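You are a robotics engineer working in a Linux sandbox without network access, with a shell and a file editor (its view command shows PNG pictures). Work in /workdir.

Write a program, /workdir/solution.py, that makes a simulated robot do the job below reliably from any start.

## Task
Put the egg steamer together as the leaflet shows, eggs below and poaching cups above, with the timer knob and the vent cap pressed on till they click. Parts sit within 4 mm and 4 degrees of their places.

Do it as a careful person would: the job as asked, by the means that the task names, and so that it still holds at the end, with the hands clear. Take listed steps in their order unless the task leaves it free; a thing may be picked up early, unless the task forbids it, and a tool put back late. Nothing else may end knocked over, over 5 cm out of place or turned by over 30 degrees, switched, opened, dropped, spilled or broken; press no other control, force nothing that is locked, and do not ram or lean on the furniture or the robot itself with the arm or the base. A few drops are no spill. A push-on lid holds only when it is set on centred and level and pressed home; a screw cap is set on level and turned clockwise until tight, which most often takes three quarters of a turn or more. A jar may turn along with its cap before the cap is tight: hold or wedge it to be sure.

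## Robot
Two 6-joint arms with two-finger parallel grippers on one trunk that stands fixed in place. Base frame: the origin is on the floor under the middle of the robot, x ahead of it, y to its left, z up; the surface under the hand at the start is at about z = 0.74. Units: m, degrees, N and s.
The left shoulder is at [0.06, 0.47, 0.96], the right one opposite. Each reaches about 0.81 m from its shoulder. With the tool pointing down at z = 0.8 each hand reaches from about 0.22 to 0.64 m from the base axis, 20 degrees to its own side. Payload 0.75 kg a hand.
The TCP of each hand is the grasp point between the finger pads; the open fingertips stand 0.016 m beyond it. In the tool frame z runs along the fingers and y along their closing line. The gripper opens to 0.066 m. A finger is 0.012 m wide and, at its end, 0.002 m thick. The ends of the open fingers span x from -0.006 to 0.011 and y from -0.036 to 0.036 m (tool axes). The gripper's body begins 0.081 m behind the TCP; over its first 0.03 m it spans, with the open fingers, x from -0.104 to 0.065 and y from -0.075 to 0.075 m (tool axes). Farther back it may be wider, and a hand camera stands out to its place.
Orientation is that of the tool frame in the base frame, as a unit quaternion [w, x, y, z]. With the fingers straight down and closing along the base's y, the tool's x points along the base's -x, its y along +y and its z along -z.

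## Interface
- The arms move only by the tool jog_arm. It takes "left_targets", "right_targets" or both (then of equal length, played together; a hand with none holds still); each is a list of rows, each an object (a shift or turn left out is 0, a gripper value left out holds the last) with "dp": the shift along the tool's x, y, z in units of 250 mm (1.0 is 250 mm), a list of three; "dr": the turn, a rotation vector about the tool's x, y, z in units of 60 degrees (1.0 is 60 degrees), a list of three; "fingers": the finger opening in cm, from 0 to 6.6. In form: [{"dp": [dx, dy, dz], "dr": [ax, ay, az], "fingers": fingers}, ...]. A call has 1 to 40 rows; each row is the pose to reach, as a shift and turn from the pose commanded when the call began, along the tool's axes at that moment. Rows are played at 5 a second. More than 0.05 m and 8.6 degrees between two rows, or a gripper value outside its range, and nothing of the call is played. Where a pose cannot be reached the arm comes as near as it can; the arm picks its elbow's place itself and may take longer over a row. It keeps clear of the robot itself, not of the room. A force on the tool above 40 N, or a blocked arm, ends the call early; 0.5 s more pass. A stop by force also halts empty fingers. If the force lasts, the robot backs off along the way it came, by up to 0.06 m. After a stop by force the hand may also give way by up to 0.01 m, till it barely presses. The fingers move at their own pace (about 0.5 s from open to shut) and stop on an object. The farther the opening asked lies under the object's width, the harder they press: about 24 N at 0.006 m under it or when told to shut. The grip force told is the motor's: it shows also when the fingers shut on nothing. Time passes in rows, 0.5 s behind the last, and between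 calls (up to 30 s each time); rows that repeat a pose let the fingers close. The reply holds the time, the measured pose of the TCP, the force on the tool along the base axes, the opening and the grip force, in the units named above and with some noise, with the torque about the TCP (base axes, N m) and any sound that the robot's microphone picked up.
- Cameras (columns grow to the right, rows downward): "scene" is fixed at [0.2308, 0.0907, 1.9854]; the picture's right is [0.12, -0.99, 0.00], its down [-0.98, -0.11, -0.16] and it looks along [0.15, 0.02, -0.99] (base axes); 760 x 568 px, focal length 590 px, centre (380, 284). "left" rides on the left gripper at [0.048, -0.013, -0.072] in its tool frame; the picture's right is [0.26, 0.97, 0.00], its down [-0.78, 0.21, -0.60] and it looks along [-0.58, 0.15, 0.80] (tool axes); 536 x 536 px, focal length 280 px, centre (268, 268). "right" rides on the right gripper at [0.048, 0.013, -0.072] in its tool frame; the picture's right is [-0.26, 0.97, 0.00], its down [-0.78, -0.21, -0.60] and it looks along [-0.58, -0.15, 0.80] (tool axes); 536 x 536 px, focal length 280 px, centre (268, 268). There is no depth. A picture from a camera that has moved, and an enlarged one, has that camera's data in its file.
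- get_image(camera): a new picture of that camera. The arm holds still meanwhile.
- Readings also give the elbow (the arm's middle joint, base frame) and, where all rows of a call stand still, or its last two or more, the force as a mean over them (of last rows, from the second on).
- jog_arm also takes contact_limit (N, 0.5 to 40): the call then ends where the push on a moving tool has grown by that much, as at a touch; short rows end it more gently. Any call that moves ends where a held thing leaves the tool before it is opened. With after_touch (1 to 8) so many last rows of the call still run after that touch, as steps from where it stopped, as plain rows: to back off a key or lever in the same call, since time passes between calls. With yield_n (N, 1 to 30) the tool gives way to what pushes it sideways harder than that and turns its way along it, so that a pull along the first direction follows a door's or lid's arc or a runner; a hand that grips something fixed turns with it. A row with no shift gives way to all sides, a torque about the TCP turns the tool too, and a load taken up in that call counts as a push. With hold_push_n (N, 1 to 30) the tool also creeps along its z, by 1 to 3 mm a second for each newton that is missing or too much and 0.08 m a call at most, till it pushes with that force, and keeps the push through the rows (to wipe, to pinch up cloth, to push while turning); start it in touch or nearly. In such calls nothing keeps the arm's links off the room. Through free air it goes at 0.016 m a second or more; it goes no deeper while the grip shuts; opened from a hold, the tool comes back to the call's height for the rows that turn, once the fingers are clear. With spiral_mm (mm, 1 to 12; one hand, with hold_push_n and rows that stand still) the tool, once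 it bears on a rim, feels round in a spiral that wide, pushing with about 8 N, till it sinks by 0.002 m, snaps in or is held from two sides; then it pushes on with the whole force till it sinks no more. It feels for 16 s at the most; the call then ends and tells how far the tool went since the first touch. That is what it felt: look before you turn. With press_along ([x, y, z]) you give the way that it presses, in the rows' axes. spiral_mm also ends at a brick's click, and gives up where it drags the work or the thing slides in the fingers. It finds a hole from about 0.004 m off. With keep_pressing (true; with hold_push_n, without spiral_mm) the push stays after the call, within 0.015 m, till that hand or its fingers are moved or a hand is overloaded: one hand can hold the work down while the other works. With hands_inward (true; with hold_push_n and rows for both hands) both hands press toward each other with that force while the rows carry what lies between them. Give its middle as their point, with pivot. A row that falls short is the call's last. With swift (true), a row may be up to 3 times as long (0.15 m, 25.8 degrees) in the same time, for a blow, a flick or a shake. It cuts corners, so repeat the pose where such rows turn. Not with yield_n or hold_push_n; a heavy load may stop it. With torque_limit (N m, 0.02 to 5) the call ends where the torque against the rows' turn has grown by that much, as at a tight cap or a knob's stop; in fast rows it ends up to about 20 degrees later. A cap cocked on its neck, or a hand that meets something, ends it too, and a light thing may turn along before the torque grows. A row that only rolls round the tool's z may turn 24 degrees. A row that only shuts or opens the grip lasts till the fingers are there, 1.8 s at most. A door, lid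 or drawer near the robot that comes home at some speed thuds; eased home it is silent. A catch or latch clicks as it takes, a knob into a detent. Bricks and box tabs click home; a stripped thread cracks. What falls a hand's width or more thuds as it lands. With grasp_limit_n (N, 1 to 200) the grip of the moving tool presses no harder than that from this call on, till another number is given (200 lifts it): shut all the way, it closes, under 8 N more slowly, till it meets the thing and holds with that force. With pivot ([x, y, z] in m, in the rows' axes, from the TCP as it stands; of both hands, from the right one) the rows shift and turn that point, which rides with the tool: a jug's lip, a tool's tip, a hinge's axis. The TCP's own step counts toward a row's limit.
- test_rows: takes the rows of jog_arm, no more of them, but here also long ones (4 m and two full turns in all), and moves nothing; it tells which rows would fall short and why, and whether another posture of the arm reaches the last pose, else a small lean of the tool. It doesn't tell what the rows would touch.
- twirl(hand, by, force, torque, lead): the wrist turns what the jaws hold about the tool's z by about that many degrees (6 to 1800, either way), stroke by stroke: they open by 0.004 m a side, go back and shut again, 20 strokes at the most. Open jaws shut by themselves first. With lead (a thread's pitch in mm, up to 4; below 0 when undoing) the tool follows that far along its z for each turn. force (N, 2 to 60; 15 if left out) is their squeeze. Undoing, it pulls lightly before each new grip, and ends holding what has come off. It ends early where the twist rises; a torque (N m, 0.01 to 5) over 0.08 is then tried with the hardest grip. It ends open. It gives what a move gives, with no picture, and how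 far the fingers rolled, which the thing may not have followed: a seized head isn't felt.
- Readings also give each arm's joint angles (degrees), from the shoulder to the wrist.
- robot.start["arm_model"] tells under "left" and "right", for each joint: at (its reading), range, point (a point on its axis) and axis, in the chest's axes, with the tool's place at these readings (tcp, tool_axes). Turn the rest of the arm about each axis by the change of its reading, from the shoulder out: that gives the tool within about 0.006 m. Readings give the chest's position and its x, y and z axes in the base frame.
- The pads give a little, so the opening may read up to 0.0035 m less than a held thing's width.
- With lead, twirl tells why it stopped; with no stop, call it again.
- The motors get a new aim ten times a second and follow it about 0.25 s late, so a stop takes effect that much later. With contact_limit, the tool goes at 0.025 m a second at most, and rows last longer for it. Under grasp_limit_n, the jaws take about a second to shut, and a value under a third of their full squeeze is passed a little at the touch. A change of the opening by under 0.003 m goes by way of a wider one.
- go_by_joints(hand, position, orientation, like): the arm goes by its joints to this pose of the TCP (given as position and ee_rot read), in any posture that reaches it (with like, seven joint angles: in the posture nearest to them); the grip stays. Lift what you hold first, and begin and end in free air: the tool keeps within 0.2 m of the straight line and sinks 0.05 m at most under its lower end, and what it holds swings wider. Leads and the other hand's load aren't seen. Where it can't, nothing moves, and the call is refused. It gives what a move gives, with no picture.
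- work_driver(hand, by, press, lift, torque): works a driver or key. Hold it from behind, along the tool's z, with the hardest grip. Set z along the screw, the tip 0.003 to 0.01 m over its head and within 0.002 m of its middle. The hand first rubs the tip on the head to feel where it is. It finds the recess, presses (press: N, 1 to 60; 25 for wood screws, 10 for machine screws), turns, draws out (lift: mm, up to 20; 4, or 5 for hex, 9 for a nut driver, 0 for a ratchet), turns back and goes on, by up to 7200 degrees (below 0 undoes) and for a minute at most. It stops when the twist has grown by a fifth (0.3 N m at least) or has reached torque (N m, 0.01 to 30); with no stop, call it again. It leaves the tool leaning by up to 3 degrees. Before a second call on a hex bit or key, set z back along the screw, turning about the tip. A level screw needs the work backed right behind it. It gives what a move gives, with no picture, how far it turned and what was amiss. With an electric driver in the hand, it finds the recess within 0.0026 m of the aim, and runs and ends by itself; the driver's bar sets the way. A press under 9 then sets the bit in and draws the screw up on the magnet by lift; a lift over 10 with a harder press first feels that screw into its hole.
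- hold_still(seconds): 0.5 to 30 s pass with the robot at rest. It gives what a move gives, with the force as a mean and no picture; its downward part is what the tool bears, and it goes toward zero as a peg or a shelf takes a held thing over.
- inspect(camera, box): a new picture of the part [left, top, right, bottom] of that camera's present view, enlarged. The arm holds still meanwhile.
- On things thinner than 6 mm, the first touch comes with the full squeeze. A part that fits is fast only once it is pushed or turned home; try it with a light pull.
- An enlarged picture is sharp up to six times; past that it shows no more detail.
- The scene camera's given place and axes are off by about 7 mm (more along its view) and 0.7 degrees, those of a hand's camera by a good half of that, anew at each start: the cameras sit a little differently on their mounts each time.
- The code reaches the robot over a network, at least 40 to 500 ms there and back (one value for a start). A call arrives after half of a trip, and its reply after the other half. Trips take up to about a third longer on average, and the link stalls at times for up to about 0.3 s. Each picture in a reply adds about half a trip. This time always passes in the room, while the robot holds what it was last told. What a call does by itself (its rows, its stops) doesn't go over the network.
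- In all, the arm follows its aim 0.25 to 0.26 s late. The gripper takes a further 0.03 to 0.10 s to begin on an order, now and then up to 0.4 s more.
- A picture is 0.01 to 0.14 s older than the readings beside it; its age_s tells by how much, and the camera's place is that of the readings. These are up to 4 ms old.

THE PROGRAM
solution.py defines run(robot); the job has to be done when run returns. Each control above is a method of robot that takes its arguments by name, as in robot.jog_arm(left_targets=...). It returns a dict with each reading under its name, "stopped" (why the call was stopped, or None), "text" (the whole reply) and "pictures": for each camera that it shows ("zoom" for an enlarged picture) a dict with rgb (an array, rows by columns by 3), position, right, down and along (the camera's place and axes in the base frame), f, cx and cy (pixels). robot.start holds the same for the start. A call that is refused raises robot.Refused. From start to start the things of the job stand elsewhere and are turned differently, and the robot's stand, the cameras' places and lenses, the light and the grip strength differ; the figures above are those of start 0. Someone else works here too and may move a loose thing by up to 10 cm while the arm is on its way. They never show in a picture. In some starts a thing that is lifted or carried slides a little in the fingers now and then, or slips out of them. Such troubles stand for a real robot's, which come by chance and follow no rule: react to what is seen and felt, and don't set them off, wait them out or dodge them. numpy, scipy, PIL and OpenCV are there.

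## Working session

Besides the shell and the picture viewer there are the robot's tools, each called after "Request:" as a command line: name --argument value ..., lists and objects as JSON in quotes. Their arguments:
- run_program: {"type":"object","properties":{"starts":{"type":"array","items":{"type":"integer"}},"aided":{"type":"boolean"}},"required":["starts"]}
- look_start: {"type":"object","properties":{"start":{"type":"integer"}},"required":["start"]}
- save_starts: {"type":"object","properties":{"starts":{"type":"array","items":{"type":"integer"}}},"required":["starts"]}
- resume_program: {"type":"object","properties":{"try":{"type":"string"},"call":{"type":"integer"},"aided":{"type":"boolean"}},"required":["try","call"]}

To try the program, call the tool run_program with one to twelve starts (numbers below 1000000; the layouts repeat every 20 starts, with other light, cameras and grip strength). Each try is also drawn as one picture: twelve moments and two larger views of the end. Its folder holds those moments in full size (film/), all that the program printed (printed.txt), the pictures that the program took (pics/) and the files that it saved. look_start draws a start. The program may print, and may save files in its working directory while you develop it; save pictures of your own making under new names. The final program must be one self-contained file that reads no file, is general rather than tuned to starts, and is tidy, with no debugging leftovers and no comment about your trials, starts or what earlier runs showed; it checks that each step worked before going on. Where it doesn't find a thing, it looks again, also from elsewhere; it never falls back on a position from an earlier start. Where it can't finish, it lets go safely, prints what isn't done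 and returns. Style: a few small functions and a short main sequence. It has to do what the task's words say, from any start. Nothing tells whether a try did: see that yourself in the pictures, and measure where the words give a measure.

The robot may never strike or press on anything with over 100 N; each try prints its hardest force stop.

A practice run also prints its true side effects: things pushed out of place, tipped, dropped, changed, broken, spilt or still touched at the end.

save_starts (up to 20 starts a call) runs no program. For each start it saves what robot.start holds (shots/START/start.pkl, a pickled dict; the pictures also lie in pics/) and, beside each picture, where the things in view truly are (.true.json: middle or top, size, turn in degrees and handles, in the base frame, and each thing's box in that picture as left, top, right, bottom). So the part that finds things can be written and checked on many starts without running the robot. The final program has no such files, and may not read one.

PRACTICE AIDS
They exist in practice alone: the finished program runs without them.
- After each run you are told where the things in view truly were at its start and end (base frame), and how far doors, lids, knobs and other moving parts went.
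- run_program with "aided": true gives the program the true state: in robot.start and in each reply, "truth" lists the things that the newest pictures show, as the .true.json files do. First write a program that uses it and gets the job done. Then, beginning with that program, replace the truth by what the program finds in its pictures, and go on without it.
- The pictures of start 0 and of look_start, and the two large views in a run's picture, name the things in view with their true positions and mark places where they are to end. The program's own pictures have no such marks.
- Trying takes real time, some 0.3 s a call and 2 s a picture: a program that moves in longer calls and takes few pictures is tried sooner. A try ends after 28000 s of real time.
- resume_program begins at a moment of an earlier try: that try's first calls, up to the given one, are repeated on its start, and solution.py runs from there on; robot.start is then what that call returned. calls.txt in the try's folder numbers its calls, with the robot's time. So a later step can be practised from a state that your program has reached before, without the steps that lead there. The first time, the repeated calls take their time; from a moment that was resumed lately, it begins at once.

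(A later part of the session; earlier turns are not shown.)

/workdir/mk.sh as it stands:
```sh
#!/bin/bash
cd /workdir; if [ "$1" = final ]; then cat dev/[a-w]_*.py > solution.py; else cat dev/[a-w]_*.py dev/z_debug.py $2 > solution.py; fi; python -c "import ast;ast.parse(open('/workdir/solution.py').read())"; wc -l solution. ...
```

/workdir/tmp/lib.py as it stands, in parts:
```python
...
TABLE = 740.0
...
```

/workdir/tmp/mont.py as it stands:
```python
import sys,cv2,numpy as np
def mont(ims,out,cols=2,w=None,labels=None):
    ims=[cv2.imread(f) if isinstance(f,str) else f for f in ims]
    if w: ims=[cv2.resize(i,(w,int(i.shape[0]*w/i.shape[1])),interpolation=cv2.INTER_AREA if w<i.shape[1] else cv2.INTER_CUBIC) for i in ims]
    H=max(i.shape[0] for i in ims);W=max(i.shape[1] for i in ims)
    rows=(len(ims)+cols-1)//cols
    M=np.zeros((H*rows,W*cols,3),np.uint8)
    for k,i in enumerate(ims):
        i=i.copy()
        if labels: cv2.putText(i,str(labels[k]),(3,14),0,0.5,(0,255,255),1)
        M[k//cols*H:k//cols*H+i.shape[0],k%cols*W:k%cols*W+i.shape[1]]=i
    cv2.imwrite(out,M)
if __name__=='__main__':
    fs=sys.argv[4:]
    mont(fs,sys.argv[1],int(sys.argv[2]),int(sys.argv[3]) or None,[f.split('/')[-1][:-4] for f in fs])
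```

```bash
cd /workdir; cut -c1-190 runs/013_start30/out.txt
```

```text
   6.7    TEXT 3 jog_arm ["left joints allow a turn about the tool's z of: [170.0, -170.0]"] None []
  11.9    TEXT 4 jog_arm ["right joints allow a turn about the tool's z of: [170.0, -170.0]"] None []
  11.9   identify base [ 379.6 -330.9  762.3] 0.33 [33.] err [-334.9 -381.9 1722.5] tilt 12.8/0 [2] d001
  11.9   identify base [524.1  27.6 802.1] 0.84 [84.] err [  -7.9 -488.7 1755. ] tilt 0.7/0 [3] 
  34.2    TEXT 9 jog_arm ["left joints allow a turn about the tool's z of: [190.0, -150.0]"] None []
  37.6    TEXT 11 jog_arm ["left joints allow a turn about the tool's z of: [220.0, -120.0]"] None []
  43.0    TEXT 13 jog_arm ["left joints allow a turn about the tool's z of: [130.0, -210.0]"] None []
  47.3    TEXT 15 jog_arm ["left joints allow a turn about the tool's z of: [120.0, -230.0]"] None []
  51.3    TEXT 17 jog_arm ["left joints allow a turn about the tool's z of: [110.0, -230.0]"] None []
  55.5    TEXT 19 jog_arm ["left joints allow a turn about the tool's z of: [120.0, -220.0]"] None []
  59.2    TEXT 21 jog_arm ["left joints allow a turn about the tool's z of: [120.0, -230.0]"] None []
  62.5    TEXT 23 jog_arm ["left joints allow a turn about the tool's z of: [40.0, -310.0]"] None []
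  69.4    TEXT 25 jog_arm ["left joints allow a turn about the tool's z of: [20.0, -330.0]"] None []
  79.0    TEXT 27 jog_arm ["left joints allow a turn about the tool's z of: [130.0, -220.0]"] None []
  87.7    TEXT 28 jog_arm ["left joints allow a turn about the tool's z of: [260.0, -80.0]"] None []
  89.9    TEXT 29 jog_arm ["left joints allow a turn about the tool's z of: [270.0, -80.0]"] None []
  95.3    TEXT 31 jog_arm ["left joints allow a turn about the tool's z of: [330.0, -10.0]"] None []
 104.1    TEXT 33 jog_arm ["left joints allow a turn about the tool's z of: [170.0, -170.0]"] None []
 104.1 calibrated left [ -1.3  -0.2   0.    3.2  -2.7   0.4 -11.6  -1.2   1.5   0.1   0.1  -0.   -1.1   2.    4.6   0.1  -0.2  -0.1   0.    0.    0.1  -0. ]
 110.8    TEXT 35 jog_arm ["right joints allow a turn about the tool's z of: [140.0, -210.0]"] None []
 114.1    TEXT 37 jog_arm ["right joints allow a turn about the tool's z of: [110.0, -230.0]"] None []
 118.6    TEXT 39 jog_arm ["right joints allow a turn about the tool's z of: [160.0, -180.0]"] None []
 126.9    TEXT 41 jog_arm ["right joints allow a turn about the tool's z of: [70.0, -280.0]"] None []
 131.1    TEXT 43 jog_arm ["right joints allow a turn about the tool's z of: [70.0, -280.0]"] None []
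 140.1    TEXT 45 jog_arm ["right joints allow a turn about the tool's z of: [50.0, -300.0]"] None []
 149.4    TEXT 47 jog_arm ["right joints allow a turn about the tool's z of: [210.0, -130.0]"] None []
 157.2    TEXT 49 jog_arm ["right joints allow a turn about the tool's z of: [330.0, -10.0]"] None []
 161.5    TEXT 51 jog_arm ["right joints allow a turn about the tool's z of: [330.0, -10.0]"] None []
 165.5    TEXT 53 jog_arm ["right joints allow a turn about the tool's z of: [330.0, -10.0]"] None []
 169.1    TEXT 55 jog_arm ["right joints allow a turn about the tool's z of: [300.0, -50.0]"] None []
 178.7    TEXT 57 jog_arm ["right joints allow a turn about the tool's z of: [220.0, -130.0]"] None []
 185.2    TEXT 58 jog_arm ["right joints allow a turn about the tool's z of: [170.0, -170.0]"] None []
 185.2 calibrated right [-0.7 -0.  -0.1  1.5 -0.1 -0.7 -7.4 -1.2  0.6  0.2  0.1 -0.   2.6  4.  10.1 -0.2 -0.  -0.1  0.   0.  -0.  -0. ]
 185.2   identify base [508.   26.2 791.1] 0.78 [85. 67. 80.] err [-0.1 -0.   3.2] tilt 0.0/0 [30, 31, 32] 
 185.2   identify tier [ 361.  -330.8  768.5] 0.87 [89. 82. 87.] err [-0.   0.   1.2] tilt 0.1/0 [33, 34, 35] 
 185.2   identify rack [337.4 355.  773. ] 0.74 [71. 74. 79.] err [ 0.5 -1.2  2.9] tilt 0.1/0 [36, 37, 38] 
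 185.2   identify lid [ 556.9 -331.5  795.6] 0.57 [56. 61. 55.] err [-0.1 -0.1  0.8] tilt 0.1/0 [39, 40, 41] 
 185.2   identify ring [576.2 309.  781.4] 0.32 [33. 31. 33.] err [ 0.4 -0.5  1.4] tilt 0.3/0 [42, 43, 44] 
 185.2   identify beaker [ 371.  -121.   781.6] 0.69 [78. 50. 76.] err [ 0.4 -0.1  1.3] tilt 0.3/0 [45, 46, 47] 
 185.2   identify cup [273.7  33.2 766.9] 0.54 [53. 56. 53.] err [ 0.7 -0.1  1.7] tilt 0.2/0 [48, 49, 50] 
 185.2   identify cup [299.8 126.1 767.2] 0.54 [58. 60. 43.] err [ 0.5 -0.2  2. ] tilt 0.5/0 [51, 52, 53] 
 185.2   identify cup [300.1 204.  767.2] 0.59 [61. 59. 54.] err [ 0.6 -0.3  2.1] tilt 0.7/0 [54, 55, 56] 
 185.2   identify cup [255.7 -46.5 763.5] 0.56 [55. 67. 54.] err [-0.1  0.   1.3] tilt 30.2/30 [57, 58, 59] 
 185.2   identify cap [ 515.3 -213.3  748.4] 0.68 [68. 65. 71.] err [ 0.2 -0.   0.1] tilt 1.1/0 [60, 61, 62] 
 185.2   identify knob [ 443.2 -176.6  754.5] 0.64 [60. 66. 67.]  [63, 64, 65] 
 185.2   identify egg [366.9   5.6 782.8] 0.70 [81. 66. 63.] err [-0.1 -0.5  2.1] tilt 0.3/0 [66, 67, 68] 
 185.2   identify egg [ 308.4 -219.6  771.9] 0.76 [82. 50. 77.] err [ 0.1 -0.1  2. ] tilt 27.0/27 [69, 70, 71] 
 185.2   identify egg [420.2 160.8 767.5] 0.76 [81. 77. 69.] err [-0.6 -0.2  2.8] tilt 44.5/45 [72, 73, 74] 
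 185.2   identify egg [653.4  36.7 770. ] 0.73 [82. 73. 65.] err [-0.6 -0.6  2.4] tilt 1.3/0 [75, 76, 77] 
 185.2   identify egg [554.8 167.8 770.7] 0.69 [74. 65. 70.] err [-0.6 -0.8  3.1] tilt 0.5/0 [78, 79, 80] 
 185.2 PICK knob right [ 443. -177.  755.] tilt 1 lean 1 call 111 cpu 57
 221.8    TEXT 112 jog_arm ["right joints allow a turn about the tool's z of: [180.0, -160.0]"] None []
 221.8   refit knob True 0.70 [70.] moved [ 0.4 -0.1  0.9 -0.5 -0.5  0. ]  [81] d002
 224.9    TEXT 114 jog_arm ["right joints allow a turn about the tool's z of: [180.0, -160.0]"] None []
 226.9    TEXT 115 jog_arm ["right joints allow a turn about the tool's z of: [180.0, -160.0]"] None []
 226.9   land 2 miss [0.2 0.2 0.4] q [38. 42. 82. -1. 57. -8.]
 228.4    TEXT 116 jog_arm ["right joints allow a turn about the tool's z of: [180.0, -160.0]"] None []
 228.4   sunk [-0.1  0.3 -0.2] F [0.9, 0.7, 1.5]
 229.6    TEXT 117 jog_arm ["right joints allow a turn about the tool's z of: [180.0, -160.0]"] None []
 229.6   grip 0 ->34.6 33.3
 231.4    TEXT 118 jog_arm ["right joints allow a turn about the tool's z of: [180.0, -160.0]"] None []
 231.4 PLACE knob seat [ 478. -102.  775.] tilt 0 lean 0 call 118
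 234.3    TEXT 119 jog_arm ["right joints allow a turn about the tool's z of: [170.0, -170.0]"] None []
 234.3   anchor base [-0.1  0.1 -0. ] base [0. 0. 0.] drift [ 0.   0.1 -0.3] [ 0.3  0.1 -0.8] [-0.1 -0.1 -0.3]
 234.3   refit knob True 0.68 [74.  0. 60.] moved [-0.1  0.7 -4.1  1.  -2.4  0.1]  [82, 83, 84] d003
 234.3   aim miss [-2.9 -1.7 20.1] [ 0.3 -2.1  0. ]
 237.7    TEXT 123 jog_arm ["right joints allow a turn about the tool's z of: [170.0, -170.0]"] None []
 239.7    TEXT 124 jog_arm ["right joints allow a turn about the tool's z of: [170.0, -170.0]"] None []
 241.8    TEXT 125 jog_arm ["right joints allow a turn about the tool's z of: [170.0, -170.0]"] None []
 243.8    TEXT 126 jog_arm ["right joints allow a turn about the tool's z of: [170.0, -170.0]"] None []
 243.8   land 4 miss [ 0.   0.1 -0.2] q [42. 56. 46. -1. 81. -3.]
 243.8   anchor base [-0.  0. -0.] base [0. 0. 0.] drift [ 0.2  0.2 -0.1] [ 0.3  0.1 -0.8] [-0.2 -0.  -0.3]
 243.8   refit knob True 0.65 [72.  0. 49.] moved [-0.4 -0.1 -0.1 -0.1 -0.  -0.1]  [85, 86, 87] d004
 243.8   aim miss [-0.4 -0.1 14.8] [-0.5 -0.  -0. ]
 247.0    TEXT 130 jog_arm ["right joints allow a turn about the tool's z of: [170.0, -170.0]"] None []
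 247.0   sunk [-0.9 -0.1  0.3] F [-3.4, -3.9, 3.8]
 248.2    TEXT 131 jog_arm ["right joints allow a turn about the tool's z of: [170.0, -170.0]"] None []
 248.2   sunk [-0.1  0.5  4. ] F [-1.2, -1.3, 6.1]
 249.9    TEXT 132 jog_arm ["right joints allow a turn about the tool's z of: [170.0, -170.0]"] None []
 249.9   grip 53 ->53.4 0.1
 252.2    TEXT 133 jog_arm ["right joints allow a turn about the tool's z of: [180.0, -170.0]"] None []
 257.8    TEXT 134 jog_arm ["right joints allow a turn about the tool's z of: [170.0, -170.0]"] None []
 257.8   anchor base [ 0.1 -0.  -0. ] base [0. 0. 0.] drift [ 0.1  0.1 -0.1] [-0.3  0.1 -0.3] [ 0.  -0.7 -0.3]
 257.8   refit knob True 0.72 [70. 66. 77.] moved [ 0.3 -0.6 -0.3 -1.2  1.5 -0. ]  [89, 90, 91] d005
 257.8   misfit [0.4 0.  1.2] tilt 1.9
 257.8 CHECK knob True [1.9]
 265.3    TEXT 139 jog_arm ["right joints allow a turn about the tool's z of: [170.0, -170.0]"] None []
 265.3   refit knob True 0.61 [61.] moved [-1.  -0.2  4.5  1.2 -0.4  0. ]  [92] d006
 268.5    TEXT 141 jog_arm ["right joints allow a turn about the tool's z of: [170.0, -170.0]"] None []
 268.5   land 1 miss [-0.1 -0.5  0.2] q [42. 52. 54. -1. 73. -3.]
 269.7    TEXT 142 jog_arm ["right joints allow a turn about the tool's z of: [170.0, -170.0]"] None []
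 269.7   sunk [-0.  -0.1  0.6] F [1.0, 0.2, 1.2]
 269.7   give [-2.6 -2.2 -8.7] tip [ 477.1 -102.1  801.5] F [1.0, 0.2, 1.2]
 271.1    TEXT 143 jog_arm ["right joints allow a turn about the tool's z of: [170.0, -170.0]"] None []
 271.1   give [-2.7 -2.3 -8.7] tip [ 475.9 -103.   796.3] F [4.2, 3.3, 10.1]
 272.6    TEXT 144 jog_arm ["right joints allow a turn about the tool's z of: [170.0, -170.0]", 'heard: snap'] None []
 272.6   give [-2.7 -2.3 -8.7] tip [ 475.5 -103.3  795.5] F [2.6, 2.2, 13.3]
 274.0    TEXT 145 jog_arm ["right joints allow a turn about the tool's z of: [170.0, -170.0]"] None []
 274.0   give [-2.8 -2.4 -8.7] tip [ 475.6 -103.3  795.5] F [0.9, 0.8, 18.9]
 275.4    TEXT 146 jog_arm ["right joints allow a turn about the tool's z of: [170.0, -170.0]"] None []
 275.4   withdraw from [480.6 -98.6 811.5] F [0.2, -1.1, 25.8]
 277.4    TEXT 147 jog_arm ["right joints allow a turn about the tool's z of: [170.0, -170.0]"] None []
 283.9    TEXT 149 jog_arm ["right joints allow a turn about the tool's z of: [170.0, -170.0]"] None []
 283.9   anchor base [-0.1  0.   0. ] base [0. 0. 0.] drift [ 0.   0.  -0.1] [-0.3  0.2 -0.2] [ 0.  -0.7  0.7]
 283.9   refit knob True 0.70 [67. 62. 79.] moved [ 0.8  0.4 -5.7 -1.1  0.2  0.1]  [94, 95, 96] d007
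 283.9   misfit [ 0.2 -0.1  0. ] tilt 1.8
 283.9 CHECK knob True [1.8]
 291.8    TEXT 154 jog_arm ["right joints allow a turn about the tool's z of: [170.0, -170.0]"] None []
 291.8   refit knob True 0.60 [60.] moved [-0.9 -0.4  4.6  1.2 -0.3  0. ]  [97] d008
 295.0    TEXT 156 jog_arm ["right joints allow a turn about the tool's z of: [170.0, -170.0]"] None []
 297.0    TEXT 157 jog_arm ["right joints allow a turn about the tool's z of: [170.0, -170.0]"] None []
 297.0   land 2 miss [-0.6 -0.2 -0.9] q [42. 52. 54. -1. 73. -3.]
 298.2    TEXT 158 jog_arm ["right joints allow a turn about the tool's z of: [170.0, -170.0]"] None []
 298.2   sunk [-1.  -0.1  1.2] F [0.6, 0.0, 1.4]
 298.2   give [-2.6 -2.2 -8.7] tip [ 476.2 -102.3  801. ] F [0.6, 0.0, 1.4]
 299.6    TEXT 159 jog_arm ["right joints allow a turn about the tool's z of: [170.0, -170.0]"] None []
 299.6   give [-2.7 -2.3 -8.7] tip [ 475.6 -103.2  795.4] F [2.4, 1.8, 9.6]
 301.1    TEXT 160 jog_arm ["right joints allow a turn about the tool's z of: [170.0, -170.0]"] None []
 301.1   give [-2.8 -2.3 -8.7] tip [ 475.7 -103.2  795.5] F [2.1, 1.3, 14.5]
 302.6    TEXT 161 jog_arm ["right joints allow a turn about the tool's z of: [170.0, -170.0]"] None []
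 302.6   give [-2.8 -2.4 -8.7] tip [ 475.9 -103.2  795.4] F [1.2, 0.7, 18.3]
 304.0    TEXT 162 jog_arm ["right joints allow a turn about the tool's z of: [170.0, -170.0]"] None []
 304.0   withdraw from [480.6 -98.4 811.5] F [-0.3, -1.1, 26.0]
 306.0    TEXT 163 jog_arm ["right joints allow a turn about the tool's z of: [170.0, -170.0]"] None []
 312.5    TEXT 165 jog_arm ["right joints allow a turn about the tool's z of: [170.0, -170.0]"] None []
 312.5   anchor base [ 0.  0. -0.] base [0. 0. 0.] drift [ 0.  0. -0.] [-0.3  0.1 -0.3] [ 0.1 -0.7  0.2]
 312.5   refit knob True 0.70 [67. 64. 79.] moved [ 0.9  0.4 -4.6 -1.2  0.3  0.1]  [99, 100, 101] d009
 312.5   misfit [ 0.2 -0.1  0.1] tilt 1.8
 312.5 CHECK knob True [1.8]
 320.5    TEXT 170 jog_arm ["right joints allow a turn about the tool's z of: [170.0, -170.0]"] None []
 320.5   refit knob True 0.62 [62.] moved [-1.  -0.3  4.6  1.2 -0.3  0. ]  [102] d010
 323.6    TEXT 172 jog_arm ["right joints allow a turn about the tool's z of: [170.0, -170.0]"] None []
 325.7    TEXT 173 jog_arm ["right joints allow a turn about the tool's z of: [170.0, -170.0]"] None []
 325.7   land 2 miss [ 0.2 -0.5 -0.1] q [42. 52. 54. -1. 73. -3.]
 326.9    TEXT 174 jog_arm ["right joints allow a turn about the tool's z of: [170.0, -170.0]"] None []
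 326.9   sunk [-0.6 -1.   0.5] F [1.0, 0.6, 1.2]
 326.9   give [-2.6 -2.2 -8.7] tip [ 476.5 -103.   800.3] F [1.0, 0.6, 1.2]
 328.4    TEXT 175 jog_arm ["right joints allow a turn about the tool's z of: [170.0, -170.0]"] None []
 328.4   give [-2.7 -2.3 -8.7] tip [ 475.5 -103.5  795.4] F [2.6, 1.8, 10.4]
 329.8    TEXT 176 jog_arm ["right joints allow a turn about the tool's z of: [170.0, -170.0]"] None []
 329.8   give [-2.7 -2.3 -8.7] tip [ 475.6 -103.4  795.3] F [1.4, 1.3, 15.2]
 331.2    TEXT 177 jog_arm ["right joints allow a turn about the tool's z of: [170.0, -170.0]"] None []
 331.2   give [-2.8 -2.4 -8.7] tip [ 475.7 -103.5  795.4] F [0.0, 0.8, 19.9]
 332.6    TEXT 178 jog_arm ["right joints allow a turn about the tool's z of: [170.0, -170.0]"] None []
 332.6   withdraw from [480.6 -98.6 811.5] F [1.0, -0.6, 27.4]
 334.6    TEXT 179 jog_arm ["right joints allow a turn about the tool's z of: [170.0, -170.0]"] None []
 341.1    TEXT 181 jog_arm ["right joints allow a turn about the tool's z of: [170.0, -170.0]"] None []
 341.1   anchor base [-0.1 -0.1  0. ] base [0. 0. 0.] drift [ 0.1 -0.  -0. ] [-0.3  0.1 -0.2] [-0.4 -0.4  0.6]
 341.1   refit knob True 0.70 [67. 64. 78.] moved [ 1.   0.3 -4.6 -1.2  0.3  0.1]  [104, 105, 106] d011
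 341.1   misfit [ 0.3 -0.1  0. ] tilt 1.9
 341.1 CHECK knob True [1.9]
 341.1 PRESS FAILED the knob does not click
 341.1 PICK beaker right [ 371. -121.  782.] tilt 0 lean 9 call 186 cpu 68
 350.3    TEXT 187 jog_arm ["right joints allow a turn about the tool's z of: [170.0, -180.0]"] None []
 350.3   refit beaker True 0.73 [73.] moved [ 0.2  0.2 -0.1 -0.1 -0.2  0. ]  [108] d012
 353.7    TEXT 189 jog_arm ["right joints allow a turn about the tool's z of: [170.0, -180.0]"] None []
 355.7    TEXT 190 jog_arm ["right joints allow a turn about the tool's z of: [170.0, -180.0]"] None []
 357.8    TEXT 191 jog_arm ["right joints allow a turn about the tool's z of: [170.0, -180.0]"] None []
 357.8   land 3 miss [0.7 0.7 0.9] q [49. 31. 96. -2. 44.  4.]
 359.2    TEXT 192 jog_arm ["right joints allow a turn about the tool's z of: [170.0, -180.0]"] None []
 359.2   sunk [0.7 0.8 0.2] F [1.0, 0.2, 1.3]
 360.4    TEXT 193 jog_arm ["right joints allow a turn about the tool's z of: [170.0, -180.0]"] None []
 360.4   grip 0 ->37.4 33.1
 362.2    TEXT 194 jog_arm ["right joints allow a turn about the tool's z of: [170.0, -180.0]"] None []
 362.2 PLACE beaker seat [ 542. -102.  763.] tilt 0 lean 9 call 194
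 367.2    TEXT 195 jog_arm ["right joints allow a turn about the tool's z of: [170.0, -170.0]"] None []
 367.2   anchor base [ 0.  0. -0.] base [0. 0. 0.] drift [-0.1  0.2 -0.4] [ 0.1 -0.  -0. ] [-0.3  0.1 -0.3]
 367.2   refit beaker True 0.45 [47.  0. 41.] moved [-0.2 -0.4  0.2 -0.2  0.1  0. ] err [-0.3 -0.7  1.4] tilt 0.2/0 [109, 110, 111] d013
 367.2   aim miss [-1.4 -0.2 28.4] [0.  0.1 0. ]
 370.6    TEXT 199 jog_arm ["right joints allow a turn about the tool's z of: [170.0, -170.0]"] None []
 372.6    TEXT 200 jog_arm ["right joints allow a turn about the tool's z of: [170.0, -170.0]"] None []
 374.7    TEXT 201 jog_arm ["right joints allow a turn about the tool's z of: [170.0, -170.0]"] None []
 376.7    TEXT 202 jog_arm ["right joints allow a turn about the tool's z of: [170.0, -170.0]"] None []
 378.8    TEXT 203 jog_arm ["right joints allow a turn about the tool's z of: [170.0, -170.0]"] None []
 378.8   land 5 miss [ 0.2  0.5 -0.9] q [38. 59. 38. -2. 74.  2.]
 378.8   anchor base [-0.  0.  0.] base [0. 0. 0.] drift [ 0.2  0.2 -0.4] [ 0. -0. -0.] [-0.3  0.1 -0.2]
 378.8   refit beaker True 0.54 [58.  0. 47.] moved [-0.2 -0.  -0.  -0.   0.   0. ] err [-0.1 -0.9  1.1] tilt 0.4/0 [112, 113, 114] d014
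 378.8   aim miss [-0.1  0.4 15.1] [-0.3  0.1 -0. ]
 381.9    TEXT 207 jog_arm ["right joints allow a turn about the tool's z of: [170.0, -170.0]"] None []
 381.9   sunk [0.2 1.1 1.7] F [0.8, -0.9, 1.5]
 383.1    TEXT 208 jog_arm ["right joints allow a turn about the tool's z of: [170.0, -170.0]"] None []
 383.1   sunk [0.4 1.4 2.7] F [1.6, 1.6, 7.5]
 384.8    TEXT 209 jog_arm ["right joints allow a turn about the tool's z of: [170.0, -170.0]"] None []
 384.8   grip 54 ->54.4 0.1
 387.0    TEXT 210 jog_arm ["right joints allow a turn about the tool's z of: [170.0, -170.0]"] None []
 392.7    TEXT 211 jog_arm ["right joints allow a turn about the tool's z of: [170.0, -170.0]"] None []
 392.7   anchor base [-0.  -0.1 -0. ] base [0. 0. 0.] drift [ 0.1 -0.  -0. ] [-0.3  0.2 -0.1] [-0.4 -0.4  0.8]
 392.7   refit beaker True 0.56 [59. 53. 57.] moved [ 0.4 -0.4  0.4 -0.1  0.6 -0. ] err [-0.2 -0.5  1.6] tilt 0.5/0 [116, 117, 118] d015
 392.7   misfit [-0.8  0.6  0.6] tilt 0.5
 392.7 CHECK beaker True [1.4]
 392.7 PICK rack left [337. 355. 773.] tilt 0 lean 16 call 216 cpu 72
 401.5    TEXT 217 jog_arm ["left joints allow a turn about the tool's z of: [280.0, -60.0]"] None []
 401.5   refit rack True 0.69 [69.] moved [ 0.5  0.6 -0.4 -0.   0.  -0. ]  [120] d016
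 405.2    TEXT 219 jog_arm ["left joints allow a turn about the tool's z of: [280.0, -60.0]"] None []
 407.2    TEXT 220 jog_arm ["left joints allow a turn about the tool's z of: [280.0, -60.0]"] None []
 407.2   land 2 miss [-0.5 -0.1 -0. ] q [ -30.   11.  128.   19.   47. -113.]
 408.4    TEXT 221 jog_arm ["left joints allow a turn about the tool's z of: [290.0, -60.0]"] None []
 408.4   sunk [-0.1 -0.3  0.3] F [1.2, -0.4, 2.5]
 409.7    TEXT 222 jog_arm ["left joints allow a turn about the tool's z of: [290.0, -60.0]"] None []
 409.7   grip 0 ->16.6 33.2
 411.5    TEXT 223 jog_arm ["left joints allow a turn about the tool's z of: [280.0, -60.0]"] None []
 411.5 PLACE rack seat [508.  26. 782.] tilt 0 lean 16 call 223
 418.3    TEXT 224 jog_arm ["left joints allow a turn about the tool's z of: [170.0, -170.0]"] None []
 418.3   anchor base [ 0.2  0.1 -0. ] base [0. 0. 0.] drift [ 0.3 -0.4 -0.4] [ 0.1  0.2 -0.5] [-0.1 -0.4  0. ]
 418.3   refit rack True 0.70 [73. 70. 68.] moved [ 0.5  0.  -1.7 -0.   0.  -0. ] err [ 0.1 -0.7  0. ] tilt 0.5/1 [121, 122, 123] d017
 418.3   aim miss [ 1.2 -1.4 33.5] [-0.5 -0.2 -0.1]
 422.5    TEXT 228 jog_arm ["left joints allow a turn about the tool's z of: [170.0, -170.0]"] None []
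 424.6    TEXT 229 jog_arm ["left joints allow a turn about the tool's z of: [170.0, -170.0]"] None []
 426.6    TEXT 230 jog_arm ["left joints allow a turn about the tool's z of: [170.0, -170.0]"] None []
 426.6   land 3 miss [ 0.  -0.3  0.4] q [-43.  57.  36.  -4.  73.   2.]
 426.6   anchor base [-0.  0. -0.] base [0. 0. 0.] drift [ 0.3 -0.6 -0.4] [ 0.1  0.1 -0.4] [-0.2 -0.3  0.5]
 426.6   refit rack True 0.71 [73. 73. 68.] moved [-0.   0.1 -0.1  0.1  0.1  0. ] err [-0.  -0.7 -0.2] tilt 0.2/0 [124, 125, 126] d018
 426.6   aim miss [-0.1 -0.2 16.3] [-0.1  0.1 -0.1]
 430.9    TEXT 234 jog_arm ["left joints allow a turn about the tool's z of: [170.0, -170.0]"] None []
 430.9   sunk [0.3 0.1 0.6] F [1.6, -1.2, 0.9]
 432.1    TEXT 235 jog_arm ["left joints allow a turn about the tool's z of: [170.0, -170.0]"] None []
 432.1   sunk [ 0.8 -0.4  1. ] F [2.1, -3.0, 5.1]
 433.3    TEXT 236 jog_arm ["left joints allow a turn about the tool's z of: [170.0, -170.0]"] None []
 433.3   grip 36 ->35.5 0.1
 435.7    TEXT 237 jog_arm ["left joints allow a turn about the tool's z of: [170.0, -170.0]"] None []
 442.0    TEXT 238 jog_arm ["left joints allow a turn about the tool's z of: [170.0, -170.0]"] None []
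 442.0   anchor base [-0.1  0.1 -0. ] base [0. 0. 0.] drift [ 0.   0.1 -0.4] [ 0.1 -0.1 -0.4] [ 0.3 -0.6  0.5]
 442.0   refit rack True 0.72 [72. 71. 72.] moved [-0.  -0.   0.1  0.2  0.1 -0. ] err [ 0.9 -0.   0.1] tilt 0.0/0 [128, 129, 130] d019
 442.0   misfit [ 0.5  0.9 -1.4] tilt 0.0
 442.0 CHECK rack True [1.7]
 442.0 PICK egg left [420. 161. 768.] tilt 44 lean 12 call 243 cpu 82
 456.7    TEXT 244 jog_arm ["left joints allow a turn about the tool's z of: [50.0, -290.0]"] None []
 458.9    TEXT 245 jog_arm ["left joints allow a turn about the tool's z of: [50.0, -300.0]"] None []
 458.9   refit egg True 0.67 [67.] moved [ 0.9  0.6 -0.3 -0.1  0.7 -0. ]  [132] d020
 462.2    TEXT 247 jog_arm ["left joints allow a turn about the tool's z of: [50.0, -290.0]"] None []
 464.3    TEXT 248 jog_arm ["left joints allow a turn about the tool's z of: [50.0, -290.0]"] None []
 464.3   land 2 miss [ 0.4 -0.7  0.6] q [-43.  38.  90.  11.  52. 122.]
 465.7    TEXT 249 jog_arm ["left joints allow a turn about the tool's z of: [50.0, -290.0]"] None []
 465.7   sunk [-0.2 -0.8  0.3] F [0.5, -1.6, 2.0]
 467.6    TEXT 250 jog_arm ["left joints allow a turn about the tool's z of: [50.0, -290.0]"] None []
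 467.6   grip 0 ->40.3 16.5
 469.4    TEXT 251 jog_arm ["left joints allow a turn about the tool's z of: [50.0, -300.0]"] None []
 469.4 PLACE egg seat [558.  25. 789.] tilt 0 lean 33 call 251
 478.2    TEXT 252 jog_arm ["left joints allow a turn about the tool's z of: [210.0, -130.0]"] None []
 479.1    TEXT 253 jog_arm ["left joints allow a turn about the tool's z of: [210.0, -130.0]"] None []
 479.1   anchor base [ 0.1 -0.1  0. ] rack [ 0.9  0.5 -0.3] drift [ 0.   0.3 -0.7] [-5.2 -3.1 16.3] [-1.8 -6.9  2.6]
 479.1   refit egg True 0.73 [68. 74. 78.] moved [-0.1 -0.5 -0.3  0.2  2.  -0. ] err [ 0.1 -0.9  1.7] tilt 2.2/1 [133, 134, 135] d021
 479.1   aim miss [-1.7 -0.1 18.2] [0.2 2.2 0. ]
 482.8    TEXT 257 jog_arm ["left joints allow a turn about the tool's z of: [210.0, -130.0]"] None []
 484.8    TEXT 258 jog_arm ["left joints allow a turn about the tool's z of: [210.0, -130.0]"] None []
 486.9    TEXT 259 jog_arm ["left joints allow a turn about the tool's z of: [210.0, -130.0]"] None []
 486.9   land 3 miss [-0.6  0.1  0.1] q [-44.  56.  51.  19.  46. -39.]
 486.9   anchor base [ 0.  0. -0.] rack [ 0.9  0.5 -0.2] drift [ 0.1  0.2 -0.6] [-5.2 -3.1 16.3] [-1.6 -6.7  2.6]
 486.9   refit egg True 0.74 [72. 75. 75.] moved [ 0.   0.1 -0.2  0.2 -0.5  0. ] err [-0.7 -0.5  2.4] tilt 0.5/1 [136, 137, 138] d022
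 486.9   aim miss [-0.3  0.3  8. ] [ 0.3 -0.4  0. ]
 490.1    TEXT 263 jog_arm ["left joints allow a turn about the tool's z of: [210.0, -130.0]"] None []
 490.1   sunk [-0.2  0.5  1. ] F [0.0, -0.3, 1.4]
 491.4    TEXT 264 jog_arm ["left joints allow a turn about the tool's z of: [210.0, -130.0]"] None []
 491.4   sunk [0.5 0.  1.1] F [-0.2, -0.4, 3.6]
 492.6    TEXT 265 jog_arm ["left joints allow a turn about the tool's z of: [210.0, -130.0]"] None []
 492.6   grip 60 ->60.2 0.0
 494.8    TEXT 266 jog_arm ["left joints allow a turn about the tool's z of: [200.0, -140.0]"] None []
 501.5    TEXT 267 jog_arm ["left joints allow a turn about the tool's z of: [170.0, -170.0]"] None []
 501.5   anchor base [-0.2  0.   0. ] rack [ 0.8  0.7 -0.4] drift [-5.8 -3.7 17.8] [-1.7  7.5  1.9] [-1.9 -7.5  2.9]
 501.5   refit egg True 0.73 [83. 65. 69.] moved [-0.3 -0.3  0.5 -0.2  0.1  0. ] err [ 0.  -0.8  1.6] tilt 0.5/1 [140, 141, 142] d023
 501.5   misfit [ 0.1  0.2 -0.7] tilt 0.5
 501.5 CHECK egg True [0.7]
 501.5 PRINT Stopped because enough. Not done: egg, ring, tier, cup, lid, cap.
 501.5 TRUE base [35.5  0.  -3. ] tilt 0 yaw 0
 501.5 TRUE rack [ 0.5  1.  39. ] tilt 0 yaw 0
 501.5 TRUE egg [-142.5   47.    -1.5] tilt 0 yaw -66
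 501.5 TRUE egg [ 0.5 50.  45.5] tilt 1 yaw 217
 501.5 TRUE egg [-11.5 146.   -1.5] tilt 0 yaw 264
 501.5 TRUE egg [  20.5 -141.    11.5] tilt 0 yaw 0
 501.5 TRUE egg [ 246.5 -199.     0.5] tilt 28 yaw 106
 501.5 TRUE ring [-283.5   67.     9. ] tilt 0 yaw 96
 501.5 TRUE tier [ 357.5 -146.     9. ] tilt 0 yaw 0
 501.5 TRUE cup [-177.5 -209.     9. ] tilt 0 yaw 0
 501.5 TRUE cup [ -99.5 -209.     9. ] tilt 0 yaw 0
 501.5 TRUE cup [  -6.5 -235.     9. ] tilt 0 yaw 202
 501.5 TRUE cup [  73.5 -252.     6. ] tilt 30 yaw 29
 501.5 TRUE lid [357.5  50.    8.5] tilt 0 yaw 0
 501.5 TRUE beaker [126.5  35.   21. ] tilt 0 yaw 256
 501.5 TRUE cap [239.5   8.   -1. ] tilt 0 yaw 97
 501.5 END cpu 89.828811102
```

```bash
cd /workdir
cat > tmp/lg.sh <<'E'
#!/bin/bash
grep -v "joints allow a turn about the tool's z of: \[[-0-9., ]*\]\"\] None" /workdir/runs/$1/out.txt | grep -E "${2:-PICK|PLACE|CHECK|PRINT|TEXT|Error|File|END}" | sed -E "s/\"(left|right) joints allow[^\"]*\",? ?//; s/  +/ /g; s/\[ /[/g" | cut -c1-${3:-170}
E
chmod +x tmp/lg.sh; for s in 22 24 20; do echo == $s; tmp/lg.sh 013_start$s "PICK|PLACE|CHECK|PRINT|TEXT|grip 0|^ *[3-9][0-9][0-9].*identify"; done
```

```text
== 22
 180.6 PICK knob right [521. -281. 765.] tilt 1 lean 1 call 111 cpu 53
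 221.9 grip 0 ->34.8 20.0
 223.7 PLACE knob seat [494. -104. 775.] tilt 0 lean 0 call 118
 242.1 PRINT Setback: the hand does not settle
 244.7 PLACE knob seat [494. -104. 775.] tilt 0 lean 1 call 133
 259.5 PRINT Setback: the hand does not settle
 262.2 PLACE knob seat [494. -104. 775.] tilt 0 lean 1 call 144
 290.9 PRINT Setback: the hand does not settle
 293.5 PLACE knob rest [487. -219. 740.] tilt 0 lean 3 call 163
 315.4 identify knob [487.3 -218.6 755.3] 0.68 [69. 64. 70.] [104, 105, 106] d010
 315.4 PICK knob right [487. -219. 755.] tilt 1 lean 1 call 180 cpu 65
 328.6 grip 0 ->34.6 20.1
 330.4 PLACE knob seat [494. -104. 774.] tilt 0 lean 0 call 186
 351.8 PRINT Setback: the hand does not settle
 354.5 PLACE knob seat [494. -104. 774.] tilt 0 lean 1 call 198
 397.4 CHECK knob True [1.7]
 416.2 TEXT 234 jog_arm ['heard: snap'] None []
 427.5 CHECK knob True [1.6]
 455.8 CHECK knob True [1.6]
 488.1 CHECK knob True [1.6]
 488.1 PICK beaker right [268. -119. 782.] tilt 0 lean 12 call 278 cpu 78
 504.6 grip 0 ->36.2 19.4
 506.4 PLACE beaker seat [558. -104. 763.] tilt 0 lean 12 call 285
 523.6 PRINT Setback: the hand does not settle
 526.2 PLACE beaker seat [558. -104. 762.] tilt 0 lean 12 call 296
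 540.4 PRINT Setback: the hand does not settle
 543.0 PLACE beaker seat [558. -104. 762.] tilt 0 lean 12 call 307
 558.5 PRINT Setback: the hand does not settle
 561.1 PLACE beaker rest [367. 1. 762.] tilt 0 lean 12 call 318
 589.0 identify beaker [367. 1.1 789.7] 0.67 [76. 55. 69.] err [0.3 0.2 -0. ] tilt 0.1/0 [157, 158, 159] d029
 589.0 identify egg [286.5 -32.3 765.2] 0.10 [12. 8. 9.] err [-32.2 -7.9 -8.3] tilt 53.4/61 [160, 161, 162] d030
 589.0 identify egg [345.9 -151. 771.4] 0.63 [70. 58. 60.] err [0. 0. 2.] tilt 88.6/89 [163, 164, 165] d031
 589.0 identify egg [424.9 285.8 778.9] 0.19 [13. 6. 38.] err [0.4 -29.5 8.5] tilt 107.9/89 [166, 167, 168] d032
 589.0 identify egg [424.4 314.4 771.9] 0.63 [62. 67. 60.] err [-0.2 0. 1.6] tilt 89.1/89 [169, 170, 171] d033
 589.0 identify egg [323.9 -183.8 761.7] 0.08 [7. 14. 7.] err [-21.9 -33. -7.5] tilt 72.3/89 [172, 173, 174] d034
 589.0 identify egg [318.6 -25.3 774.9] 0.67 [71. 65. 65.] err [0.4 -0.3 1.4] tilt 60.6/61 [175, 176, 177] d035
 589.0 PICK beaker right [367. 1. 790.] tilt 0 lean 15 call 355 cpu 94
 618.3 grip 0 ->37.3 19.3
 620.1 PLACE beaker seat [558. -104. 762.] tilt 0 lean 15 call 363
 644.5 PRINT Setback: the hand does not settle
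 647.1 PLACE beaker seat [558. -104. 762.] tilt 0 lean 17 call 375
 689.1 CHECK beaker True [1.3]
 689.1 PRINT Stopped because enough. Not done: rack, egg, ring, tier, cup, lid, cap.
== 24
 172.9 PICK knob right [353. -224. 762.] tilt 2 lean 3 call 111 cpu 55
 212.6 grip 0 ->34.7 21.4
 214.4 PLACE knob seat [542. -149. 774.] tilt 0 lean 3 call 117
 229.9 TEXT 129 jog_arm ['heard: snap'] None []
 238.6 CHECK knob True [0.3]
 265.5 CHECK knob True [1.7]
 290.6 CHECK knob True [0.3]
 315.8 CHECK knob True [1.7]
 315.8 PICK beaker right [344. -167. 780.] tilt 0 lean 18 call 183 cpu 65
 333.9 grip 0 ->37.2 22.0
 335.7 PLACE beaker seat [606. -146. 762.] tilt 0 lean 18 call 190
 352.5 PRINT Setback: the hand does not settle
 355.1 PLACE beaker seat [606. -146. 762.] tilt 0 lean 18 call 201
 368.7 PRINT Setback: the hand does not settle
 371.3 PLACE beaker seat [606. -146. 762.] tilt 0 lean 18 call 212
 386.6 PRINT Setback: the hand does not settle
 389.2 PLACE beaker rest [352. 2. 750.] tilt 0 lean 19 call 223
 412.6 identify beaker [352. 2.5 780.5] 0.63 [68. 51. 70.] err [0.5 0.1 1.5] tilt 0.1/0 [125, 126, 127] d018
 412.6 PICK beaker right [352. 2. 781.] tilt 0 lean 18 call 240 cpu 75
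 429.1 grip 0 ->37.5 22.3
 431.0 PLACE beaker seat [606. -146. 762.] tilt 0 lean 18 call 247
 462.1 CHECK beaker True [1.]
 462.1 PICK rack left [370. 386. 771.] tilt 0 lean 36 call 269 cpu 79
 477.3 grip 0 ->16.7 22.9
 479.1 PLACE rack seat [567. -19. 780.] tilt 0 lean 36 call 276
 479.9 TEXT 277 jog_arm ['stopped in row 1 (left hand): the held thing left the tool; the commanded pose is now the measured one'] stopped in row 1 (left hand): the held 
 479.9 PRINT Setback: stopped in row 1 (left hand): the held thing left the tool; the commanded pose is now the measured one
 487.7 identify rack [371.3 383.8 771.7] 0.71 [65. 72. 77.] err [0.9 0.4 2.7] tilt 0.0/0 [142, 143, 144] d024
 487.7 identify egg [364.2 223.7 781.1] 0.11 [8. 9. 14.] err [-8.7 -46.6 12.6] tilt 30.3/89 [145, 146, 147] d025
 487.7 identify egg [373.6 271. 771.4] 0.66 [56. 66. 75.] err [0.5 0.9 2.4] tilt 89.3/89 [148, 149, 150] d026
 487.7 PRINT Stopped because enough. Not done: rack, egg, ring, tier, cup, lid, cap.
== 20
 190.6 PICK knob left [386. -142. 764.] tilt 1 lean 29 call 112 cpu 53
 234.9 grip 0 ->34.6 21.3
 236.7 PLACE knob seat [584. 14. 775.] tilt 0 lean 31 call 119
 252.0 PRINT Setback: the hand does not settle
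 254.6 PLACE knob seat [584. 14. 775.] tilt 0 lean 33 call 130
 268.8 PRINT Setback: the hand does not settle
 271.4 PLACE knob seat [584. 14. 775.] tilt 0 lean 30 call 141
 304.5 CHECK knob True [1.3]
 322.3 TEXT 173 jog_arm ['heard: snap'] None []
 335.1 CHECK knob True [1.6]
 366.3 CHECK knob True [1.7]
 397.3 CHECK knob True [1.7]
 397.3 PICK beaker right [504. -48. 759.] tilt 89 lean 14 call 215 cpu 68
 417.2 grip 0 ->36.4 21.1
 419.0 PLACE beaker rest [354. -156. 768.] tilt 88 lean 14 call 223
 445.9 identify beaker [353.3 -127.3 769.7] 0.73 [72. 69. 83.] err [2.3 -1.7 1.7] tilt 88.9/89 [124, 125, 126] d017
 445.9 PICK beaker left [353. -127. 770.] tilt 89 lean 41 call 241 cpu 72
 463.2 grip 0 ->37.8 20.4
 465.0 PLACE beaker seat [648. 8. 763.] tilt 0 lean 48 call 248
 496.4 CHECK beaker True [0.8]
 496.4 PICK rack left [363. 376. 772.] tilt 0 lean 16 call 269 cpu 76
 512.7 grip 0 ->16.6 21.2
 514.5 PLACE rack seat [626. 138. 781.] tilt 0 lean 16 call 276
 533.8 PRINT Setback: the hand does not settle
 536.4 PLACE rack rest [472. 334. 750.] tilt 0 lean 16 call 287
 562.6 identify rack [474. 332.9 772.2] 0.71 [73. 73. 68.] err [-1.6 -1.7 2.3] tilt 0.0/0 [150, 151, 152] d026
 562.6 PRINT Stopped because enough. Not done: rack, egg, ring, tier, cup, lid, cap.
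```

```bash
cd /workdir/runs/013_start30 && rm -f ../../tmp/a.png && python ../../tmp/mont.py ../../tmp/a.png 1 0 d004*.jpg d022*.jpg d023*.jpg
```

```text
(no output)
```

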